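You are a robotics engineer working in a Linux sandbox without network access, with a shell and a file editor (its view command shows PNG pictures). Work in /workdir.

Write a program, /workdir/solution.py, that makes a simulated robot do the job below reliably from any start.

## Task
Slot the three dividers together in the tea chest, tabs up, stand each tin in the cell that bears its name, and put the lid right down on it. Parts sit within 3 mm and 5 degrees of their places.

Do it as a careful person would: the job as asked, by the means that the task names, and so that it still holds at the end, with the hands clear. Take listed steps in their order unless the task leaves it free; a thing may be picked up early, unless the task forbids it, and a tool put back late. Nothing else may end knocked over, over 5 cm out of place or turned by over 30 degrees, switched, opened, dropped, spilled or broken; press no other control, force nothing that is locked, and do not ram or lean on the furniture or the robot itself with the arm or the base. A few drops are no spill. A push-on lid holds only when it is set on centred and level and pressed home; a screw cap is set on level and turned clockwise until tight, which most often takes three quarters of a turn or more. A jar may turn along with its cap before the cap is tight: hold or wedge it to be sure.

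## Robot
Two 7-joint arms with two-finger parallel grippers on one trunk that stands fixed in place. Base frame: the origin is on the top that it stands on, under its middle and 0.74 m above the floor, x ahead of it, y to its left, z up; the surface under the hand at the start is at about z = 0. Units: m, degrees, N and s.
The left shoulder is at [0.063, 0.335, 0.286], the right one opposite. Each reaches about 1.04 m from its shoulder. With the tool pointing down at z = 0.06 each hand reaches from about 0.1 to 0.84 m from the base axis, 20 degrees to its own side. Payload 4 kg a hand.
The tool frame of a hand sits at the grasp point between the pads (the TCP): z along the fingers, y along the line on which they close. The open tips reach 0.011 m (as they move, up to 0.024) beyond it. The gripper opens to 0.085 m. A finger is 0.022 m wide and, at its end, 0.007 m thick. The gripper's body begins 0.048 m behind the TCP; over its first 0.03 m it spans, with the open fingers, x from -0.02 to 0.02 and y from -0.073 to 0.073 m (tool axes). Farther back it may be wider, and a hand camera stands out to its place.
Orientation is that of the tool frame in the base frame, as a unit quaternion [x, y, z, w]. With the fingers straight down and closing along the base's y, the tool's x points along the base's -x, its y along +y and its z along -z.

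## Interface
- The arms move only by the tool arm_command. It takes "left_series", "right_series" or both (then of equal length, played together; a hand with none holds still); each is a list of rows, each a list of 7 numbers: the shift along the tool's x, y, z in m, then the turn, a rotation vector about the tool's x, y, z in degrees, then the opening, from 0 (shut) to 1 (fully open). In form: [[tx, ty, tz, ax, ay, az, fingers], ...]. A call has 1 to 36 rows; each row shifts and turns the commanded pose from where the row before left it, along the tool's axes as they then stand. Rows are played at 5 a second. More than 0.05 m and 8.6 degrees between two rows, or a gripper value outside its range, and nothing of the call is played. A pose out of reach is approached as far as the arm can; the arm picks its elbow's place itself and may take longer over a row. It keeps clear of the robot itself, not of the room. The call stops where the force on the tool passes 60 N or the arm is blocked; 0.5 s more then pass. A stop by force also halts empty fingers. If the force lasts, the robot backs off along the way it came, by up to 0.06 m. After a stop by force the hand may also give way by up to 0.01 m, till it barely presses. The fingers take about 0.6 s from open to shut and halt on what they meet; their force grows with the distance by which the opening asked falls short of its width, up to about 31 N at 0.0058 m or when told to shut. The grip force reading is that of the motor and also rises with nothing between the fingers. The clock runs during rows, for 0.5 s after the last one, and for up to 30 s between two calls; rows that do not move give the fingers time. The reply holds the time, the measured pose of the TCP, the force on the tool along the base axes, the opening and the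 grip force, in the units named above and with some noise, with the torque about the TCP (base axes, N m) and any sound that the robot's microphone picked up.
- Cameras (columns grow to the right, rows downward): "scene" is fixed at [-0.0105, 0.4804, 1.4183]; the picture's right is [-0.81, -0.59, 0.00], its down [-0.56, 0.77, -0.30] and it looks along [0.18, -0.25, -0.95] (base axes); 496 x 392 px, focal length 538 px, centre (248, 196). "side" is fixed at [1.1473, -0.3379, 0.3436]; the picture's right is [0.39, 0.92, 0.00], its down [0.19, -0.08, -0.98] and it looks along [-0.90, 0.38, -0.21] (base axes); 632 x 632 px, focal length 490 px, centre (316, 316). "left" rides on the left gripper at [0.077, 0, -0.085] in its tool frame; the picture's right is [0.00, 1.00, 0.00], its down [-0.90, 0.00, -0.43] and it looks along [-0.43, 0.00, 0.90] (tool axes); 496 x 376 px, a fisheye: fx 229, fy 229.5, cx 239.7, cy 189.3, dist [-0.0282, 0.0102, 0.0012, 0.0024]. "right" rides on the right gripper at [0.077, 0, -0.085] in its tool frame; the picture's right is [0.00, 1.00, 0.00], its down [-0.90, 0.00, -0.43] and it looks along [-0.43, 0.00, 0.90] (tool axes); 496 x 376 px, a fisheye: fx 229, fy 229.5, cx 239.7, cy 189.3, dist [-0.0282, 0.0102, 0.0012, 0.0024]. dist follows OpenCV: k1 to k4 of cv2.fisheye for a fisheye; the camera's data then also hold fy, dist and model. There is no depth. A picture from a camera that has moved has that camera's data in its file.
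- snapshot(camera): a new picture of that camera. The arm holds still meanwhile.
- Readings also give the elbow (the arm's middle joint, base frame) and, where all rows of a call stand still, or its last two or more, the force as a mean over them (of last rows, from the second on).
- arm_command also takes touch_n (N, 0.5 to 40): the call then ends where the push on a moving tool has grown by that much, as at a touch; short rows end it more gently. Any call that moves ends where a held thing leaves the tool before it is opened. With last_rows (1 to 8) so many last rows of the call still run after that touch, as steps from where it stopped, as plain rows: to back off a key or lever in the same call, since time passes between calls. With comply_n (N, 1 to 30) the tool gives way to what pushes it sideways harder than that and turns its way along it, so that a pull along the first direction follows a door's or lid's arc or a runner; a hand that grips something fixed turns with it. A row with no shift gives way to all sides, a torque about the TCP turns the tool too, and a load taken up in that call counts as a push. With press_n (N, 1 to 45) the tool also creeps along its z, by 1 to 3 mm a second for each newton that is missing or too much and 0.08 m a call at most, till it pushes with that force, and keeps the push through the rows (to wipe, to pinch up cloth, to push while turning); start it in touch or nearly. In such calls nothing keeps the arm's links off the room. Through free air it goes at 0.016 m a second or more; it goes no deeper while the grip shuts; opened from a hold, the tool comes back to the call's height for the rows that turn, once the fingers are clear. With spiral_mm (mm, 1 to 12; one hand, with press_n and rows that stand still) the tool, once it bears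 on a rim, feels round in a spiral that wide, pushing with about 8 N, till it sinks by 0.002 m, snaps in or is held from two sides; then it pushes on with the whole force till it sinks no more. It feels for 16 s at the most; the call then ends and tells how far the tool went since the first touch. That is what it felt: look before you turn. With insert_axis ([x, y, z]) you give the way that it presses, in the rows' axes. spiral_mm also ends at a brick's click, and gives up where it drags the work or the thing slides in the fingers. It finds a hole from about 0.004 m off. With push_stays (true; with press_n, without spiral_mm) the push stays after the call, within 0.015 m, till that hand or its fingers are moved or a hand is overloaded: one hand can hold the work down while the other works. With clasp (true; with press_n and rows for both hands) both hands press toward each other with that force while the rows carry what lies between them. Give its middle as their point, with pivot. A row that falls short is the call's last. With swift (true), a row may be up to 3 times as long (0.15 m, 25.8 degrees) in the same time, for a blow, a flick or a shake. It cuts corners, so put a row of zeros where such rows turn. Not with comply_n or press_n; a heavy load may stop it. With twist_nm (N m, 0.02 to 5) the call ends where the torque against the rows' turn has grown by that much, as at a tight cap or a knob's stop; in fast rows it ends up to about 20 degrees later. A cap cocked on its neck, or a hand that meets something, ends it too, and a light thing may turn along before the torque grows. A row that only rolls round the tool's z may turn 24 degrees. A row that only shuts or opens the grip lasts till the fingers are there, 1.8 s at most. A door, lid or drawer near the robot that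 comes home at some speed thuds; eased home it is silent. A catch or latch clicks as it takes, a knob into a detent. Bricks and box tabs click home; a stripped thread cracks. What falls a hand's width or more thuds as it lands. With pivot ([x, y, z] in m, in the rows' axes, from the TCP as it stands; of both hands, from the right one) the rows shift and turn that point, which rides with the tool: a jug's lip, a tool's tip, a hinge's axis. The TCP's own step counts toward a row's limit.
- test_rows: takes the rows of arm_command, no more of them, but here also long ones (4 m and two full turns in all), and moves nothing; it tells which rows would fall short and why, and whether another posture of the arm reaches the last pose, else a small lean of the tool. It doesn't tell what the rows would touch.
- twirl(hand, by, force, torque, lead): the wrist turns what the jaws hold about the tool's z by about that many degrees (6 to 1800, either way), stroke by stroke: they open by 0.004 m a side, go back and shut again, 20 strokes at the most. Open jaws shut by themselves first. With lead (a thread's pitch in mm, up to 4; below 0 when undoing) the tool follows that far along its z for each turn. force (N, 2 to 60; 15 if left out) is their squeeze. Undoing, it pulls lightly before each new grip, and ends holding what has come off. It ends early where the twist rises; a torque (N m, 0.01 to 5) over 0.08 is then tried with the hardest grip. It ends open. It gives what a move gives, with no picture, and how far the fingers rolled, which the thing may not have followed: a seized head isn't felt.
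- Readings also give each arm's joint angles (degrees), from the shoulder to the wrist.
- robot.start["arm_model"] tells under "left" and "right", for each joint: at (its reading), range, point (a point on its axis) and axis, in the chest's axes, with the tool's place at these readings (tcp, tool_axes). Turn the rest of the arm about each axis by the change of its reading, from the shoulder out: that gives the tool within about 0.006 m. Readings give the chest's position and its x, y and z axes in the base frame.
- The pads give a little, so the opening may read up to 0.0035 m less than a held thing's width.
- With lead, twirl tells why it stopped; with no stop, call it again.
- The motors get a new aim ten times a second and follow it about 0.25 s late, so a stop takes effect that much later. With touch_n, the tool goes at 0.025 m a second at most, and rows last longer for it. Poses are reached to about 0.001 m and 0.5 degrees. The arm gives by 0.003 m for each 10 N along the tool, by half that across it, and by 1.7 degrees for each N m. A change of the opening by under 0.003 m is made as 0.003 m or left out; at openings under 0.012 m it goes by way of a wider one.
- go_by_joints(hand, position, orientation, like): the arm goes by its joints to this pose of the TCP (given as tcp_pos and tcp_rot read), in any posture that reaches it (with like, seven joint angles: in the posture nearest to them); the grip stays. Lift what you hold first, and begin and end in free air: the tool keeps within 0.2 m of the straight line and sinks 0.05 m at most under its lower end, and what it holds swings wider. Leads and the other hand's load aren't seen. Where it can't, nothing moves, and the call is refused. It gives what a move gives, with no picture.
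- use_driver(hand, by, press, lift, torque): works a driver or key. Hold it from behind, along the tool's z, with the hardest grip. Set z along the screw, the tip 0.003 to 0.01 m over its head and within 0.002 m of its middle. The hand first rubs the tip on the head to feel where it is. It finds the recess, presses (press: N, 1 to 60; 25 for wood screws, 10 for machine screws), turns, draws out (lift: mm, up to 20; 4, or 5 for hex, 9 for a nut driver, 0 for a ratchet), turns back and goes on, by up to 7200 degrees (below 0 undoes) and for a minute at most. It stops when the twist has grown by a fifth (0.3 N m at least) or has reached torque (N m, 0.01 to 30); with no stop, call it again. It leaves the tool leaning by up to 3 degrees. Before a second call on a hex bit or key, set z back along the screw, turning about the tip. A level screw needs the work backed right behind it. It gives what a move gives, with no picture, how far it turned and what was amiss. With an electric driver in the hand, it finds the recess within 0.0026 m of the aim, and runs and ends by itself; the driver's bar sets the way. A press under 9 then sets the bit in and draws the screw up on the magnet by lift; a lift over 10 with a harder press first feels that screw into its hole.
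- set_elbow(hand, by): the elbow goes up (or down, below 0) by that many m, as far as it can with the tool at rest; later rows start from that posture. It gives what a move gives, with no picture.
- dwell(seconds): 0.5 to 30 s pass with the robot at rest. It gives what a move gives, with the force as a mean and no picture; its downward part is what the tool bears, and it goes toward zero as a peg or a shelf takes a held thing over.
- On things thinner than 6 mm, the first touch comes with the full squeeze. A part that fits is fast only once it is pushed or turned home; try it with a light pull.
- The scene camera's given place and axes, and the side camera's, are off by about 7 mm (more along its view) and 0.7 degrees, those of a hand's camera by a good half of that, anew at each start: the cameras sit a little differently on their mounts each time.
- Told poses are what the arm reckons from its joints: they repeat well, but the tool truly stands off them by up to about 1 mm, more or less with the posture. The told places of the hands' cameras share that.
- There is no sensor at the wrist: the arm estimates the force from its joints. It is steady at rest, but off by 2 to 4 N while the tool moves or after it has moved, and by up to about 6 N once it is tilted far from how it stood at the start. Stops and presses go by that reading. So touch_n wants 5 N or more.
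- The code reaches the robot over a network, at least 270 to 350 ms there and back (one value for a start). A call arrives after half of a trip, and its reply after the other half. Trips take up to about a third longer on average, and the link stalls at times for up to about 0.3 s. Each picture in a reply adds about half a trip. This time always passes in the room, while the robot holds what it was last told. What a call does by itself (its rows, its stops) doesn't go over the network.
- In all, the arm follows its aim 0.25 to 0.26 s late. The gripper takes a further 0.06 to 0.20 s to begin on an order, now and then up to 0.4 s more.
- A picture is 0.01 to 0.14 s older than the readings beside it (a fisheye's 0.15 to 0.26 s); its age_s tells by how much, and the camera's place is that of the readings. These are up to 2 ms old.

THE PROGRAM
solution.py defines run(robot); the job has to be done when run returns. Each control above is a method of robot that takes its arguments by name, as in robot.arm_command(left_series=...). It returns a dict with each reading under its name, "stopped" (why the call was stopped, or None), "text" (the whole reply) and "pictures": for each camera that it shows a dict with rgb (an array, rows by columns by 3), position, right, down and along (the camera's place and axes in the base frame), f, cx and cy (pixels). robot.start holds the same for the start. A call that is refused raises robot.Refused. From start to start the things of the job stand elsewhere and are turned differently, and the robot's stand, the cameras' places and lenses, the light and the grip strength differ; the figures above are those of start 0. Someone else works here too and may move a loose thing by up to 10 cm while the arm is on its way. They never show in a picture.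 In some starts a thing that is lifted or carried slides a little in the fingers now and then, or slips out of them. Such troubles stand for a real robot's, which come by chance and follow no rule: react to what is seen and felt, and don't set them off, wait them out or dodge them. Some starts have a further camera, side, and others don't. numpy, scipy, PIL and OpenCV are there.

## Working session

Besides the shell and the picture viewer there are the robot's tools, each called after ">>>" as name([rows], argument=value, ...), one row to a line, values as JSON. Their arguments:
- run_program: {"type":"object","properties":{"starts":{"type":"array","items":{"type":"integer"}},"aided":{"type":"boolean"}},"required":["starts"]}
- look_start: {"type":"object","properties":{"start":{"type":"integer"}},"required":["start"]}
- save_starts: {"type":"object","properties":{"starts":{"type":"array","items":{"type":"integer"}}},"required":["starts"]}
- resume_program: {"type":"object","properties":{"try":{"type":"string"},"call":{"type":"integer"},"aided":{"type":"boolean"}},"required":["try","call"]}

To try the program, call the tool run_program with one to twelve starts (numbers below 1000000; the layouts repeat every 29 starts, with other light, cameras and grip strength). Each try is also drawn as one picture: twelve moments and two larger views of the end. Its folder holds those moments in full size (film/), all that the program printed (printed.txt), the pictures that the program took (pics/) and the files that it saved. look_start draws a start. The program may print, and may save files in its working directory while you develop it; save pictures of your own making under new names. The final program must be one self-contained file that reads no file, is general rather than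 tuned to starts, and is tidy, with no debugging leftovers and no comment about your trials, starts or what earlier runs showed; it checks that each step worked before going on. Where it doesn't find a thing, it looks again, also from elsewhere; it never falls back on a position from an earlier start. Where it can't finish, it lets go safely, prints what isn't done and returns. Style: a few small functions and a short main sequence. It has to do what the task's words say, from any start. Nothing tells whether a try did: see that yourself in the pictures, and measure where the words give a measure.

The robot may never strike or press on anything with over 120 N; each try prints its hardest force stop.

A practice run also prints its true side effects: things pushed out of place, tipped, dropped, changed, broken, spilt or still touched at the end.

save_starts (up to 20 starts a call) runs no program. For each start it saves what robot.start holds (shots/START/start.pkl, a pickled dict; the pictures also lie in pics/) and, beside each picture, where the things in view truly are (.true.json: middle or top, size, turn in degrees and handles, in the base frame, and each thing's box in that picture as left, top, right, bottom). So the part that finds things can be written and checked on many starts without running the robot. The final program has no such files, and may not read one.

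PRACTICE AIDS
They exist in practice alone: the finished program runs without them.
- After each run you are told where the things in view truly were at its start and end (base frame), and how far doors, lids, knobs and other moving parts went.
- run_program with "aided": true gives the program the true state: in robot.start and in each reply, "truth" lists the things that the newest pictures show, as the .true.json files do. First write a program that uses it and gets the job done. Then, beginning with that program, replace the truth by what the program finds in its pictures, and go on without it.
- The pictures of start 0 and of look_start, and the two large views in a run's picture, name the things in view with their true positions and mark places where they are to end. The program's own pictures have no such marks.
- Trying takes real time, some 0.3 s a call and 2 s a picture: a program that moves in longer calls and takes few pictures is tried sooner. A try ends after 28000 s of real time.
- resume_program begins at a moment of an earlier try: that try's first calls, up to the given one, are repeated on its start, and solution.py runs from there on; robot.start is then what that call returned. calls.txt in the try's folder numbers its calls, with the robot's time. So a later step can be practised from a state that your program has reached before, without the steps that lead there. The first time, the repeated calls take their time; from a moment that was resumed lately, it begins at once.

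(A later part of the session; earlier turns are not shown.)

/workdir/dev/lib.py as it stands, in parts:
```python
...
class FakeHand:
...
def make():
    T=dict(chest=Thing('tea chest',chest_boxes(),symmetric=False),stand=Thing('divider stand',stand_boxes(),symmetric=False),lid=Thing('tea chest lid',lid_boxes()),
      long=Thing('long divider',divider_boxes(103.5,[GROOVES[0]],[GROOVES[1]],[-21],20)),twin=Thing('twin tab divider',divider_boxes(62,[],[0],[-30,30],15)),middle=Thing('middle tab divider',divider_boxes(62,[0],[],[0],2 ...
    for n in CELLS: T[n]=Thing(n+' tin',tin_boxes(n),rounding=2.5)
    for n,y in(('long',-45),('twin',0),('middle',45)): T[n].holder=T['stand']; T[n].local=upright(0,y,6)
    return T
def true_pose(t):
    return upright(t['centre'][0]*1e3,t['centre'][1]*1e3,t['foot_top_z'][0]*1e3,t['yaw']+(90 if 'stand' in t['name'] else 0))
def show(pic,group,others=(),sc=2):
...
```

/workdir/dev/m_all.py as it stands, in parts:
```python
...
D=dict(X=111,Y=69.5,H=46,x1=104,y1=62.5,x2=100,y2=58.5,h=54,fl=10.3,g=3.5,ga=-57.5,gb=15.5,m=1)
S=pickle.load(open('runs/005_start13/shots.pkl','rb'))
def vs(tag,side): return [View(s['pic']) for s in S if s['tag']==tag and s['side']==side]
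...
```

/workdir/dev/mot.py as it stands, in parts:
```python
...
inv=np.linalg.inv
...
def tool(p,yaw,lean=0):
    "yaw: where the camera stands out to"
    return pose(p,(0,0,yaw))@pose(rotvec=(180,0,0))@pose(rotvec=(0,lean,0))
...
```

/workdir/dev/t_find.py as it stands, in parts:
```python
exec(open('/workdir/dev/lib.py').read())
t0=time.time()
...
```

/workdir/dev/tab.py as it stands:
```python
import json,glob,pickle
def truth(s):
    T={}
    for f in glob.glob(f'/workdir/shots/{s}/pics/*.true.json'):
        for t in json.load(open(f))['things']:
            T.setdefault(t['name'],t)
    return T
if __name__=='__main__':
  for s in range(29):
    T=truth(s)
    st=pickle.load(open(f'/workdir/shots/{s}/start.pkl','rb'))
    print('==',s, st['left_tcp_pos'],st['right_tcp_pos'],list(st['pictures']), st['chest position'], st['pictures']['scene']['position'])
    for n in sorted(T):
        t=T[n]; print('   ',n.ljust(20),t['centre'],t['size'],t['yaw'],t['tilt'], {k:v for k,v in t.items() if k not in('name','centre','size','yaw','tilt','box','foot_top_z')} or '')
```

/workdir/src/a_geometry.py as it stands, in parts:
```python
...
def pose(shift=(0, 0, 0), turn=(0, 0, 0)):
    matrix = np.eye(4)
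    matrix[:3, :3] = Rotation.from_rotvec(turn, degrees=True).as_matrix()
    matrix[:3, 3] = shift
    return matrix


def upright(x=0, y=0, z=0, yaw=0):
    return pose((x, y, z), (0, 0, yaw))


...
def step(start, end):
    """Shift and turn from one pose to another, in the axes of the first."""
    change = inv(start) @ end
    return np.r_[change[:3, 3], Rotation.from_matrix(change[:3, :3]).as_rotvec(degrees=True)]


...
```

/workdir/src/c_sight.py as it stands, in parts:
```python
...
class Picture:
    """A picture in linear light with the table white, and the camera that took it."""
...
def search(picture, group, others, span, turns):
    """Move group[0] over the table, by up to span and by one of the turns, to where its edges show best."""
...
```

View /workdir/start0/pics/000_scene.png

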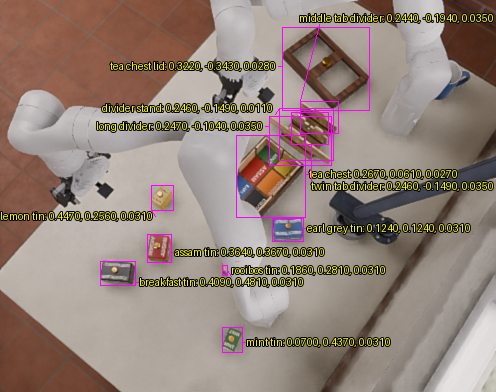

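View /workdir/dev/lay.png

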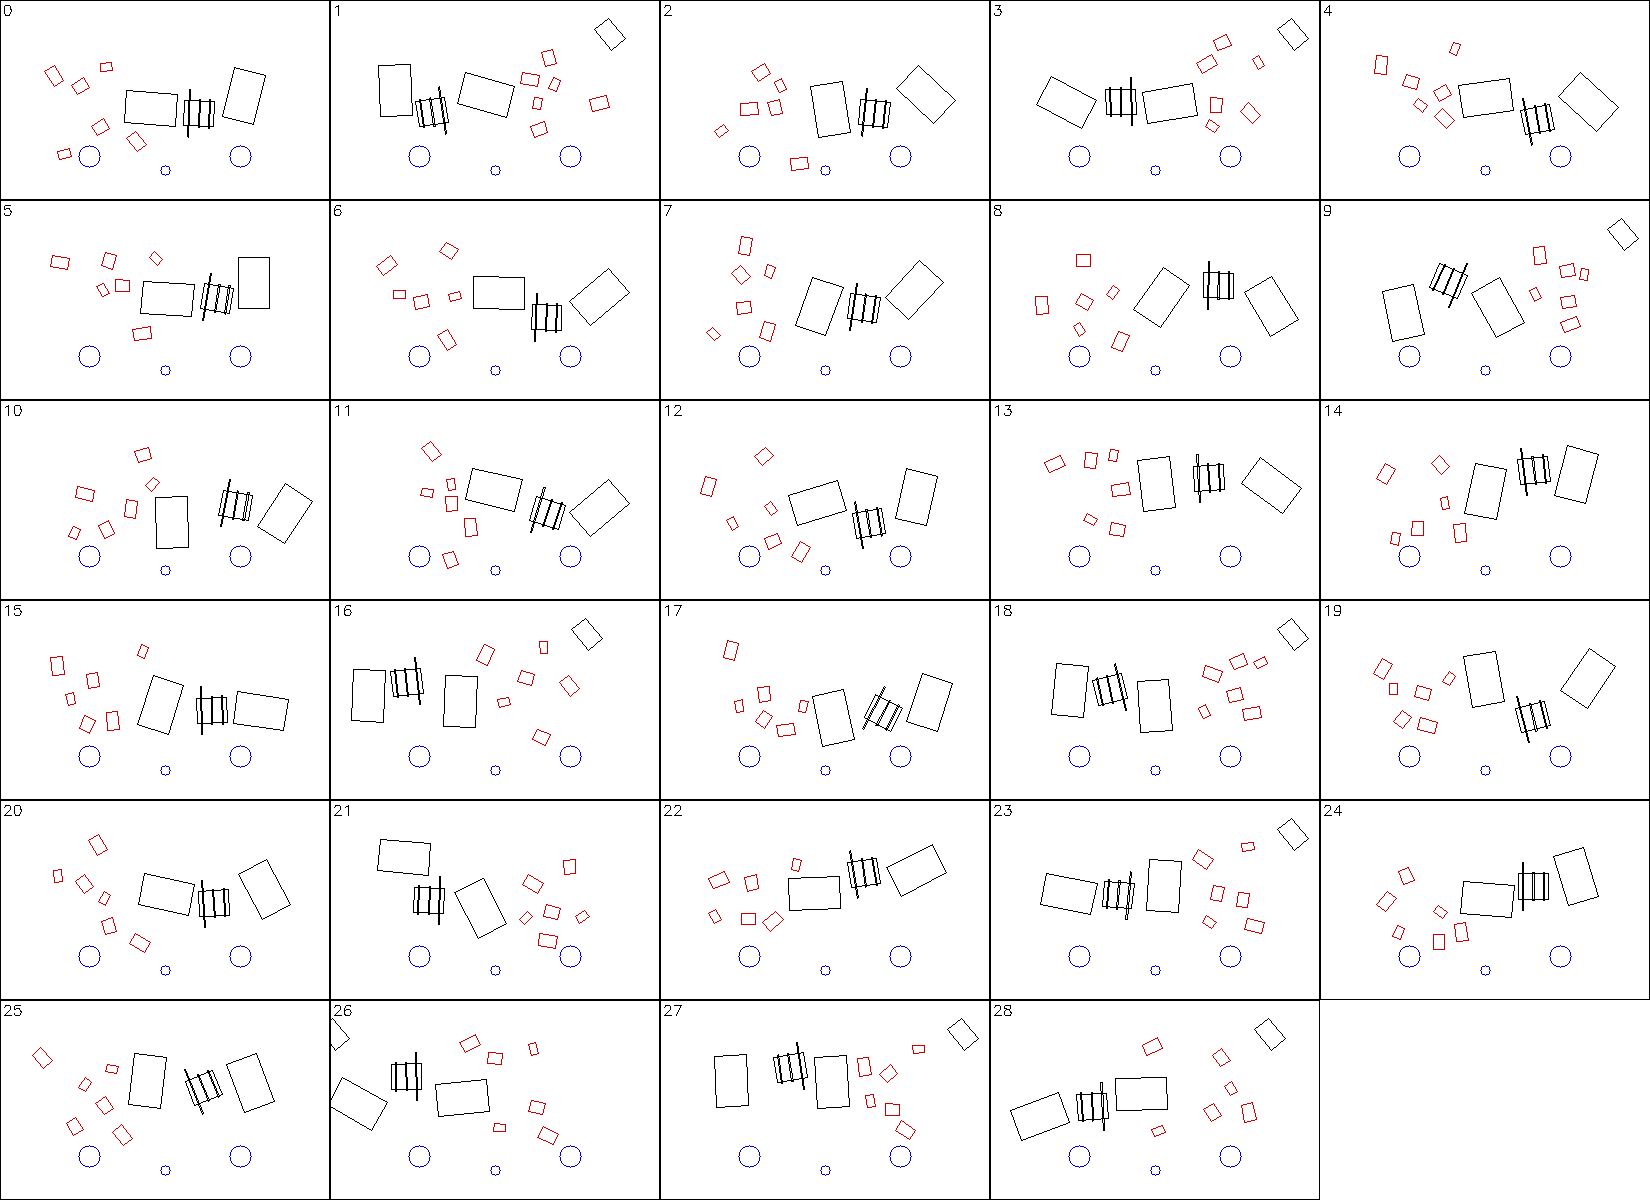

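```bash
cd /workdir; cat > dev/t_fit.py <<'EOF'
exec(open('/workdir/dev/lib.py').read())
S=pickle.load(open('runs/005_start13/shots.pkl','rb')); tr=truth(13)
H={'left':FakeHand(),'right':FakeHand()}
def pic(i):
    h=H[S[i]['side']]; h.width=S[i]['w']*1e3; return Picture(S[i]['pic'],h)
T=make()
for n in ['chest','lid','stand',*CELLS]: T[n].put(true_pose(tr[T[n].name]))
ALL=list(T.values())
for i in (0,1,2,3,4,11,12): 
    p=pic(i); A=S[i]['aim'].copy(); A[:3,3]*=1e3; print(i,step(A,p.tool))
for side,idx in (('left',range(5)),('right',range(11,16))):
    t0=time.time()
    P=[pic(i) for i in idx]
    c=T['chest']; c.put(true_pose(tr[c.name])@upright(8,-6,0,3)); oth=[t for t in ALL if t is not c]
    search(P[1],[c],oth,20,range(-6,7,3)); print('search',step(true_pose(tr[c.name]),c.pose),time.time()-t0)
    q=fit(P,[c],oth,[10,10,0,0,0,3],calibrate=True,reaches=(14,9,5,3,2))
    print(side,q,step(true_pose(tr[c.name]),c.pose),step(np.eye(4),H[side].mount),time.time()-t0)
    for p in P:
        q=fit([p],[c],oth,[3,3,0,0,0,1]); print('   ',q,step(true_pose(tr[c.name]),c.pose))
    cv2.imwrite(f'dev/o_{side}.png',np.vstack([np.hstack([show(P[0],[c],oth),show(P[1],[c],oth)]),np.hstack([show(P[2],[c],oth),show(P[4],[c],oth)])]))
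pickle.dump({k:h.mount for k,h in H.items()},open('dev/mount13.pkl','wb'))
EOF
python dev/t_fit.py
```

```text
0 [ 1.32  0.05  0.88  0.02 -0.02 -0.16]
1 [ 0.04  1.32  1.56 -0.06  0.12  0.08]
2 [-1.23  0.85  1.07 -0.04  0.12  0.1 ]
3 [-0.62  0.34  1.24 -0.03  0.1   0.1 ]
4 [-1.24 -0.12  1.25 -0.05  0.11  0.09]
11 [-1.69  0.81  0.97  0.05 -0.1   0.13]
12 [-1.64 -1.16  0.48 -0.2  -0.01  0.25]
search [-1.01  2.66  0.    0.    0.    0.  ] 0.464064359664917
left 0.9431872893596533 [ 0.34 -0.15  0.    0.    0.   -0.46] [-2.44 -4.47  0.05 -0.23  0.66 -0.37] 4.558576822280884
    0.9311163895486936 [ 0.42 -0.07  0.    0.    0.   -0.43]
    0.9234338747099768 [ 0.35 -0.3   0.    0.    0.   -0.44]
    0.9446366782006921 [ 0.26 -0.17  0.    0.    0.   -0.47]
    0.9461756373937678 [ 0.34 -0.09  0.    0.    0.   -0.47]
    0.9665841584158416 [ 0.33 -0.09  0.    0.    0.   -0.48]
search [-0.71  5.14  0.    0.    0.    0.  ] 0.3426687717437744
right 0.9651389566065334 [-1.78  0.8   0.    0.    0.   -0.33] [ 2.91  0.6   4.95 -0.12 -0.17 -0.2 ] 3.376366138458252
    0.9677033492822966 [-1.61  0.8   0.    0.    0.   -0.35]
    0.9509132420091324 [-1.94  0.72  0.    0.    0.   -0.32]
    0.9647473560517039 [-1.75  0.76  0.    0.    0.   -0.33]
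    0.9622132253711201 [-1.79  0.89  0.    0.    0.   -0.29]
    0.9875156054931336 [-1.83  0.95  0.    0.    0.   -0.32]
```

View /workdir/dev/o_right.png

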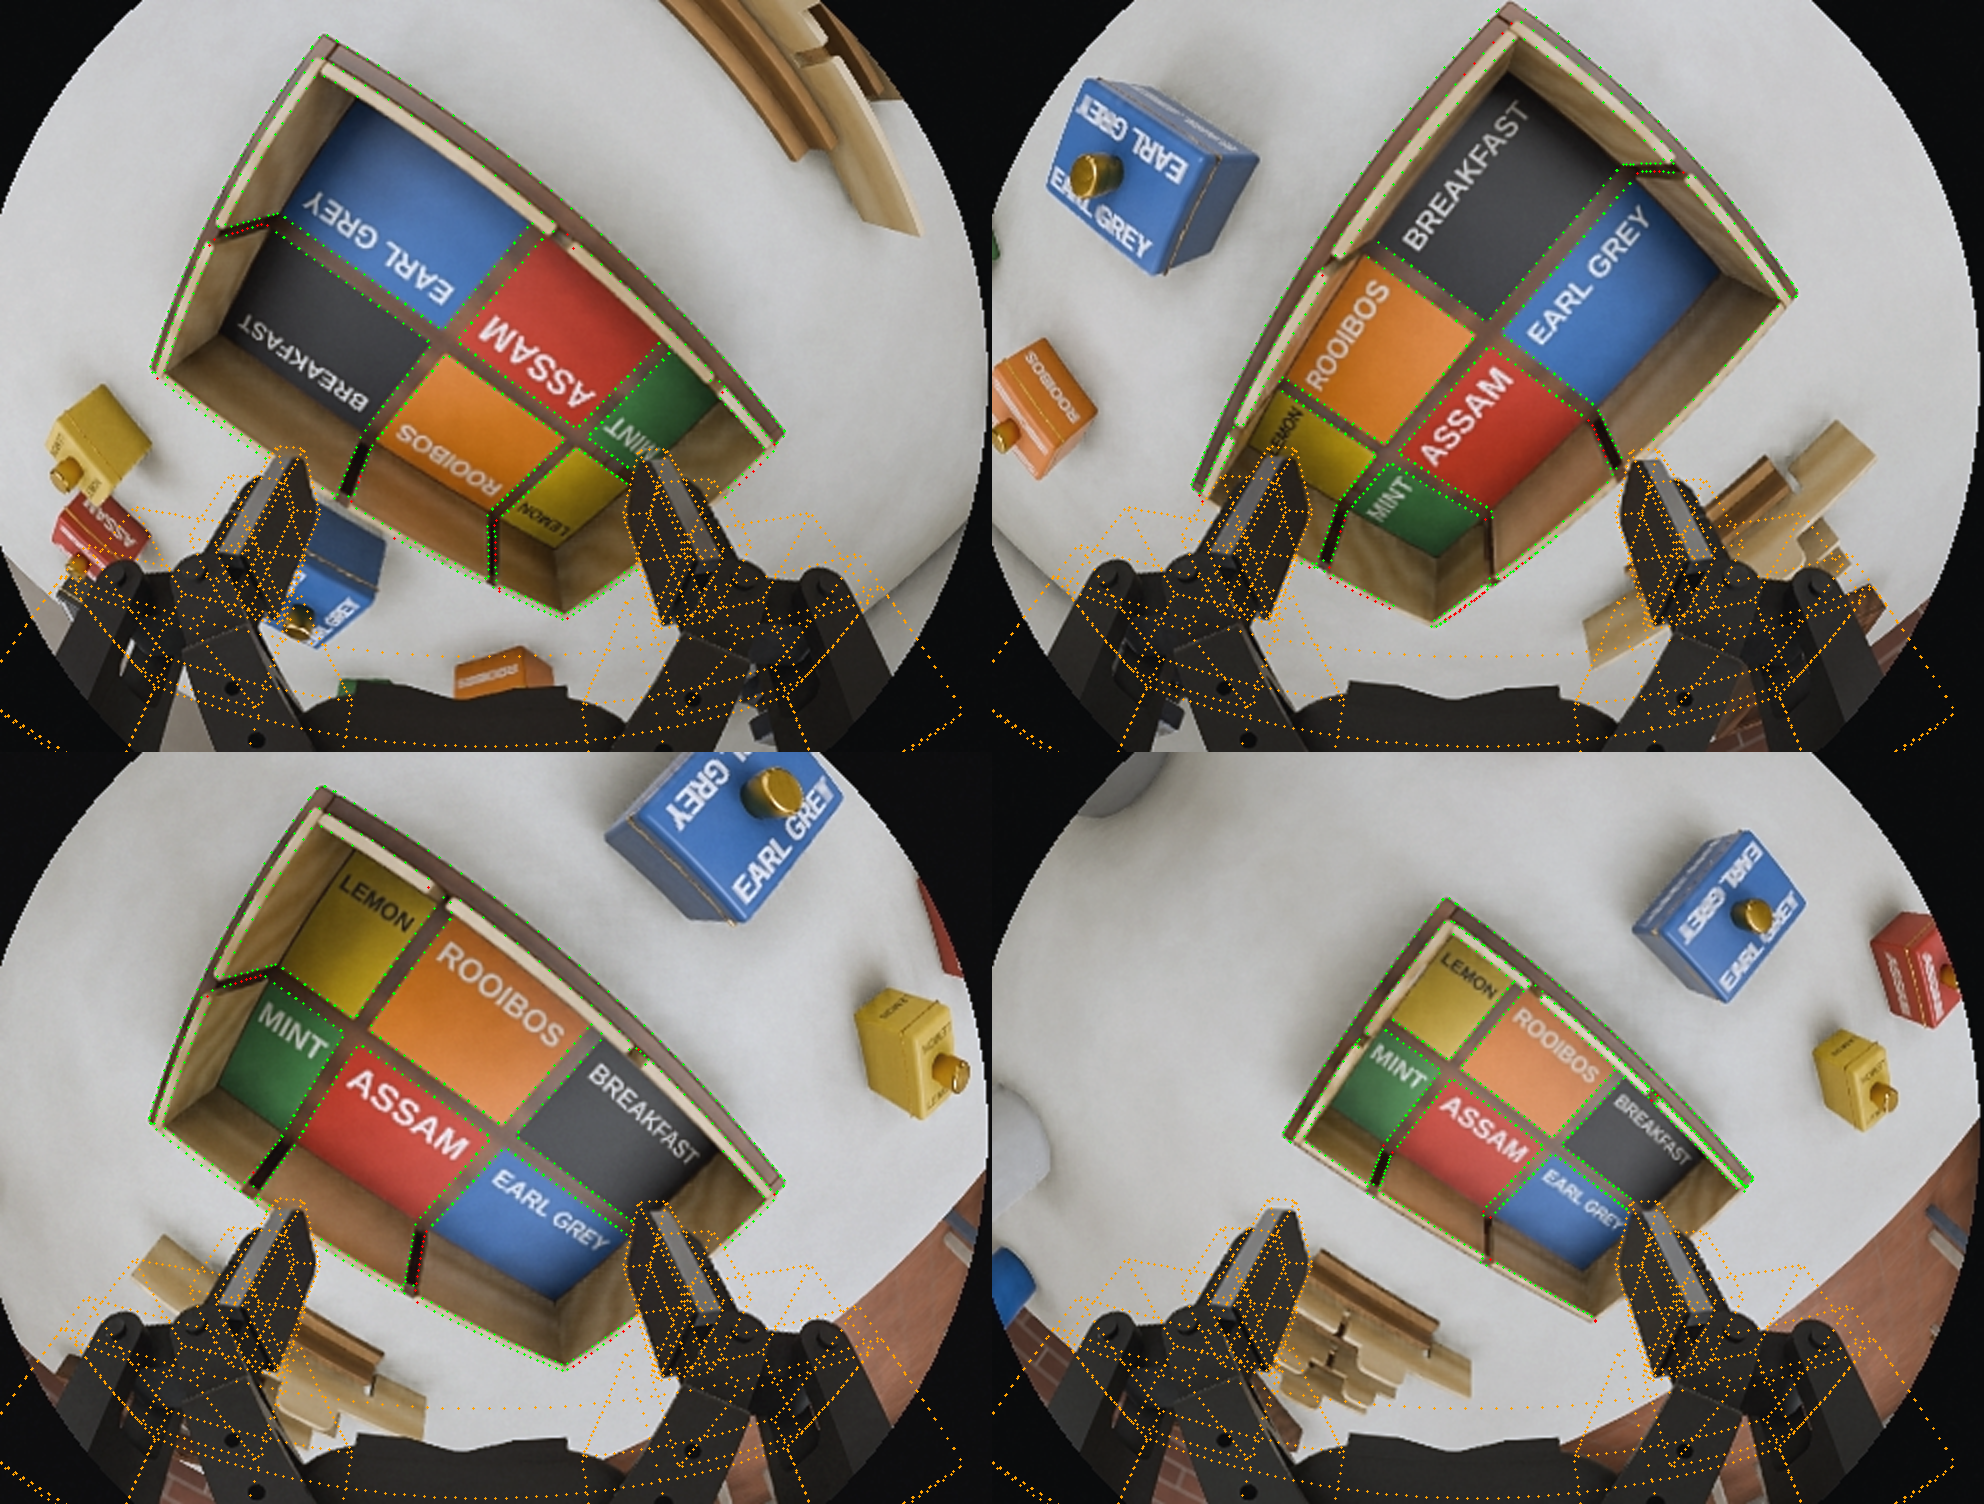

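```bash
cd /workdir; cat > dev/t_fit2.py <<'EOF'
exec(open('/workdir/dev/lib.py').read())
S=pickle.load(open('runs/005_start13/shots.pkl','rb')); tr=truth(13)
H={'left':FakeHand(),'right':FakeHand()}
for k,m in pickle.load(open('dev/mount13.pkl','rb')).items(): H[k].mount=m
def pic(i):
    h=H[S[i]['side']]; h.width=S[i]['w']*1e3; return Picture(S[i]['pic'],h)
T=make()
for n in ['chest','lid','stand',*CELLS]: T[n].put(true_pose(tr[T[n].name]))
ALL=list(T.values()); ims=[]
for n,idx in (('assam',(5,6,7)),('lemon',(8,9,10)),('stand',range(16,21)),('lid',(21,22,23))):
    c=T[n]; g=[c]+[t for t in ALL if t.holder is c]; oth=[t for t in ALL if t not in g]
    for i in idx:
        t0=time.time(); p=pic(i)
        c.put(true_pose(tr[c.name])@upright(12,-9,0,8))
        search(p,g,oth,25,range(-15,16,5)); e=step(true_pose(tr[c.name]),c.pose)
        q=fit([p],g,oth,[3,3,0,0,0,3]); print(n,i,e[[0,1,5]],'%.2f'%q,step(true_pose(tr[c.name]),c.pose)[[0,1,5]],'%.2f'%(time.time()-t0))
        if n=='stand':
            for d in g[1:]:
                q=fit([p],[d],[t for t in ALL if t is not d],[5,.5,0,0,0,.5]); print('    ',d.name,'%.2f'%q,step(true_pose(tr[d.name]),d.pose)[[0,1,5]],step(np.eye(4),d.local)[[0,1,5]])
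        if i in(5,9,16,18,19,22): ims.append(show(p,g,oth))
cv2.imwrite('dev/o.png',np.vstack([np.hstack(ims[i:i+2]) for i in (0,2,4)]))
EOF
python dev/t_fit2.py
```

```text
assam 5 [ 1.17  0.09 -2.  ] 0.75 [1.   0.59 0.07] 0.22
assam 6 [ 1.17  0.09 -2.  ] 0.78 [0.75 0.29 0.1 ] 0.20
assam 7 [ 1.17  0.09 -2.  ] 0.80 [0.44 0.96 0.04] 0.20
lemon 8 [-0.02  1.57 -2.  ] 0.66 [ 0.06  0.71 -0.54] 0.18
lemon 9 [ 0.42 -0.89  3.  ] 0.76 [0.7  0.58 0.39] 0.16
lemon 10 [ 0.42 -0.89 -2.  ] 0.76 [-0.2   0.57  0.49] 0.17
stand 16 [ 2.41 -0.99 -2.  ] 0.77 [ 2.19 -0.98 -0.13] 1.02
     long divider 0.79 [ 2.44 -1.02 -0.18] [ -0.   -45.08  -0.05]
     twin tab divider 0.88 [ 2.32 -0.91 -0.06] [0.13 0.07 0.07]
     middle tab divider 0.97 [ 1.89 -0.74 -0.11] [-0.04 45.29  0.02]
stand 17 [ 2.41 -0.99 -2.  ] 0.78 [ 2.15 -0.9  -0.22] 0.84
     long divider 0.56 [ 2.15 -0.8  -0.35] [ -0.18 -44.95  -0.13]
     twin tab divider 0.81 [ 2.02 -0.81 -0.21] [-0.12  0.09  0.01]
     middle tab divider 0.94 [ 2.15 -0.66 -0.2 ] [ 0.19 45.28  0.02]
stand 18 [ 2.41 -0.99 -2.  ] 0.81 [ 2.41 -0.6  -0.13] 0.93
     long divider 0.94 [ 2.6  -0.48 -0.25] [ -0.07 -44.92  -0.13]
     twin tab divider 0.72 [ 2.31 -0.79 -0.62] [-0.1  -0.19 -0.49]
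     middle tab divider 0.88 [ 2.7  -0.45 -0.01] [ 0.55 45.19  0.12]
stand 19 [ 2.41 -0.99 -2.  ] 0.83 [ 2.49 -0.53 -0.06] 1.01
     long divider 0.93 [ 3.01 -0.57 -0.29] [  0.22 -45.09  -0.23]
     twin tab divider 0.82 [ 2.4  -0.54 -0.19] [-0.08 -0.01 -0.12]
     middle tab divider 0.81 [ 1.92 -0.55 -0.07] [-0.26 45.02 -0.01]
stand 20 [ 2.41 -0.99 -2.  ] 0.74 [ 2.04 -0.39 -0.08] 0.99
     long divider 0.86 [ 2.18 -0.39 -0.18] [ -0.15 -45.05  -0.1 ]
     twin tab divider 0.79 [ 1.94 -0.44 -0.13] [-0.1  -0.05 -0.06]
     middle tab divider 0.95 [ 1.85 -0.48 -0.14] [ 0.11 44.95 -0.06]
lid 21 [ 0.48 -2.03 -2.  ] 0.78 [ 0.1  -1.6   0.23] 0.55
lid 22 [ 0.48 -2.03 -2.  ] 0.84 [ 0.07 -1.51  0.18] 0.52
lid 23 [-1.51 -3.53 -2.  ] 0.90 [-0.23 -1.67  0.23] 0.51
```

View /workdir/dev/o.png

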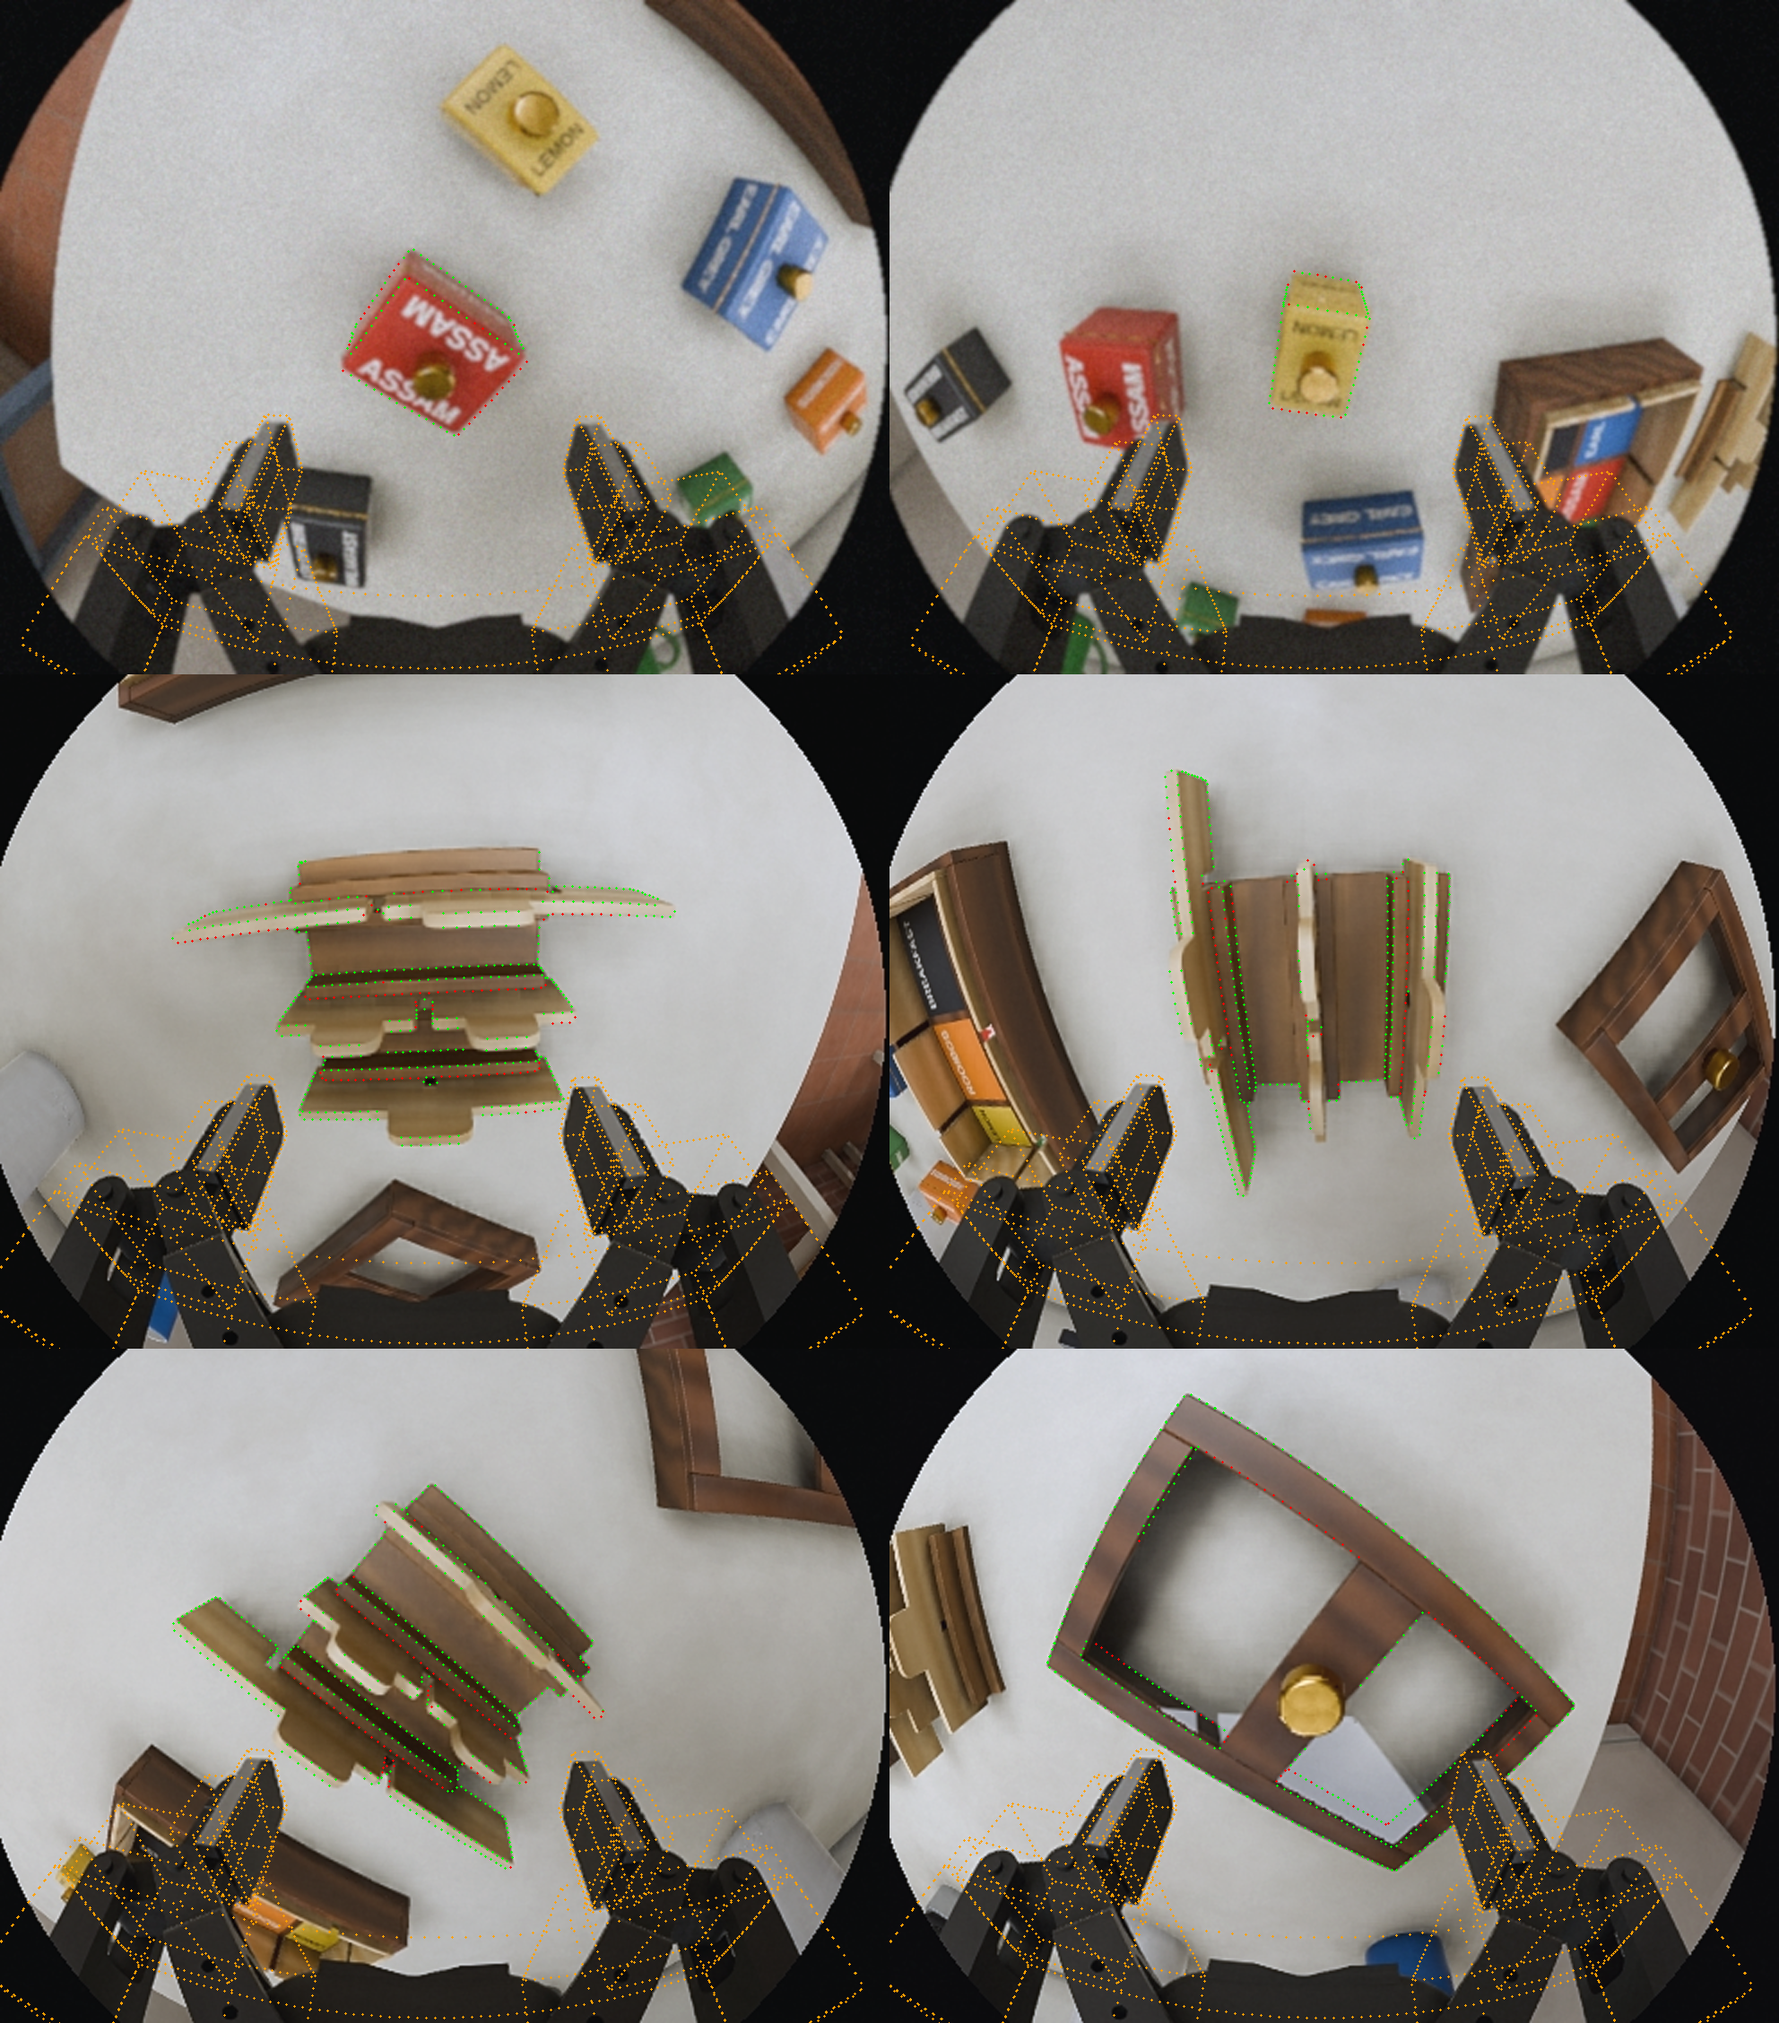

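```bash
cd /workdir; cat > dev/t_fit3.py <<'EOF'
exec(open('/workdir/dev/lib.py').read())
S=pickle.load(open('runs/005_start13/shots.pkl','rb')); tr=truth(13)
H={'left':FakeHand(),'right':FakeHand()}
for k,m in pickle.load(open('dev/mount13.pkl','rb')).items(): H[k].mount=m
def pic(i):
    h=H[S[i]['side']]; h.width=S[i]['w']*1e3; return Picture(S[i]['pic'],h)
T=make()
for n in ['chest','lid','stand',*CELLS]: T[n].put(true_pose(tr[T[n].name]))
ALL=list(T.values()); ims=[]
c=T['stand']; g=[c]+[t for t in ALL if t.holder is c]; oth=[t for t in ALL if t not in g]
c.put(c.pose@upright(2.3,-.6,0,-.13)); T['lid'].put(T['lid'].pose@upright(0,-1.6,0,.2))
for n,i0 in (('long',24),('twin',29),('middle',34),('lid',39)):
    d=T[n]; oth=[t for t in ALL if t is not d]
    for i in (i0,i0+1,i0+2):
        p=pic(i); q=fit([p],[d],oth,[3,1,.1,.1,.1,1]); print(n,S[i]['tag'],'%.2f'%q,'in tool',step(p.tool@pose(turn=(180,0,0)),d.pose))
    loc=inv(p.tool)@d.pose; back=(d.holder,d.local)
    ims.append(show(p,[d],oth))
    p=pic(i0+3); d.put(p.tool@loc)
    for give in ([3,.3,3,.3,3,.3],[3,1,3,3,3,3]):
        d.put(p.tool@loc)
        q=fit([p],[d],oth,give,about=p.tool,reaches=(9,5,3,2)); print('   held %.2f'%q,step(p.tool@pose(turn=(180,0,0)),d.pose))
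    ims.append(show(p,[d],oth))
    d.holder,d.local=back
cv2.imwrite('dev/o.png',np.vstack([np.hstack([m[:640,150:850] for m in ims[i::2]]) for i in (0,1)]))
EOF
python dev/t_fit3.py
```

```text
long over long divider 0.65 in tool [ -20.79    0.26 -117.26   -0.14   -0.37  179.75]
long at long divider 0.70 in tool [-20.32   0.49 -67.54  -0.1   -0.34 179.7 ]
long grip long divider 0.63 in tool [-20.64   0.27 -67.69  -0.07  -0.33 179.76]
   held 0.80 [-19.79  -0.06 -63.51  -3.27  -0.2  179.89]
   held 0.76 [ -20.68    0.4   -67.66    0.02    0.61 -179.92]
twin over twin tab divider 0.79 in tool [  30.64   -0.69 -117.47   -0.11    0.25  179.61]
twin at twin tab divider 0.87 in tool [ 30.76  -0.62 -67.59  -0.14   0.19 179.48]
twin grip twin tab divider 0.84 in tool [ 30.94  -0.05 -67.72  -0.14   0.15 179.85]
   held 0.90 [  32.14   -0.4   -67.24    2.21    0.21 -179.98]
   held 0.88 [  31.17    0.14  -68.63    1.31    0.84 -179.95]
middle over middle tab divider 0.87 in tool [   0.37    0.44 -117.48    0.07    0.35 -179.91]
middle at middle tab divider 0.98 in tool [  0.22   0.59 -68.08  -0.02  -0.33 179.99]
middle grip middle tab divider 0.93 in tool [  0.13   0.53 -68.08   0.02  -0.66 179.92]
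   held 0.92 [  5.72  -0.13 -62.68  -2.66  -0.34 179.83]
   held 0.84 [   3.86   -1.19  -65.28   -0.64   -2.5  -179.94]
lid over tea chest lid 0.94 in tool [   1.52   -1.08 -113.18    0.05    0.14 -179.36]
lid at tea chest lid 0.78 in tool [   1.52   -1.17  -63.57    0.14    0.12 -179.85]
lid grip tea chest lid 0.74 in tool [   1.55    0.03  -63.72    0.13    0.41 -179.8 ]
   held 0.78 [  1.23  -0.08 -69.28   0.21   0.04 179.87]
   held 0.80 [  1.23  -0.06 -69.28   0.21   0.18 179.87]
```

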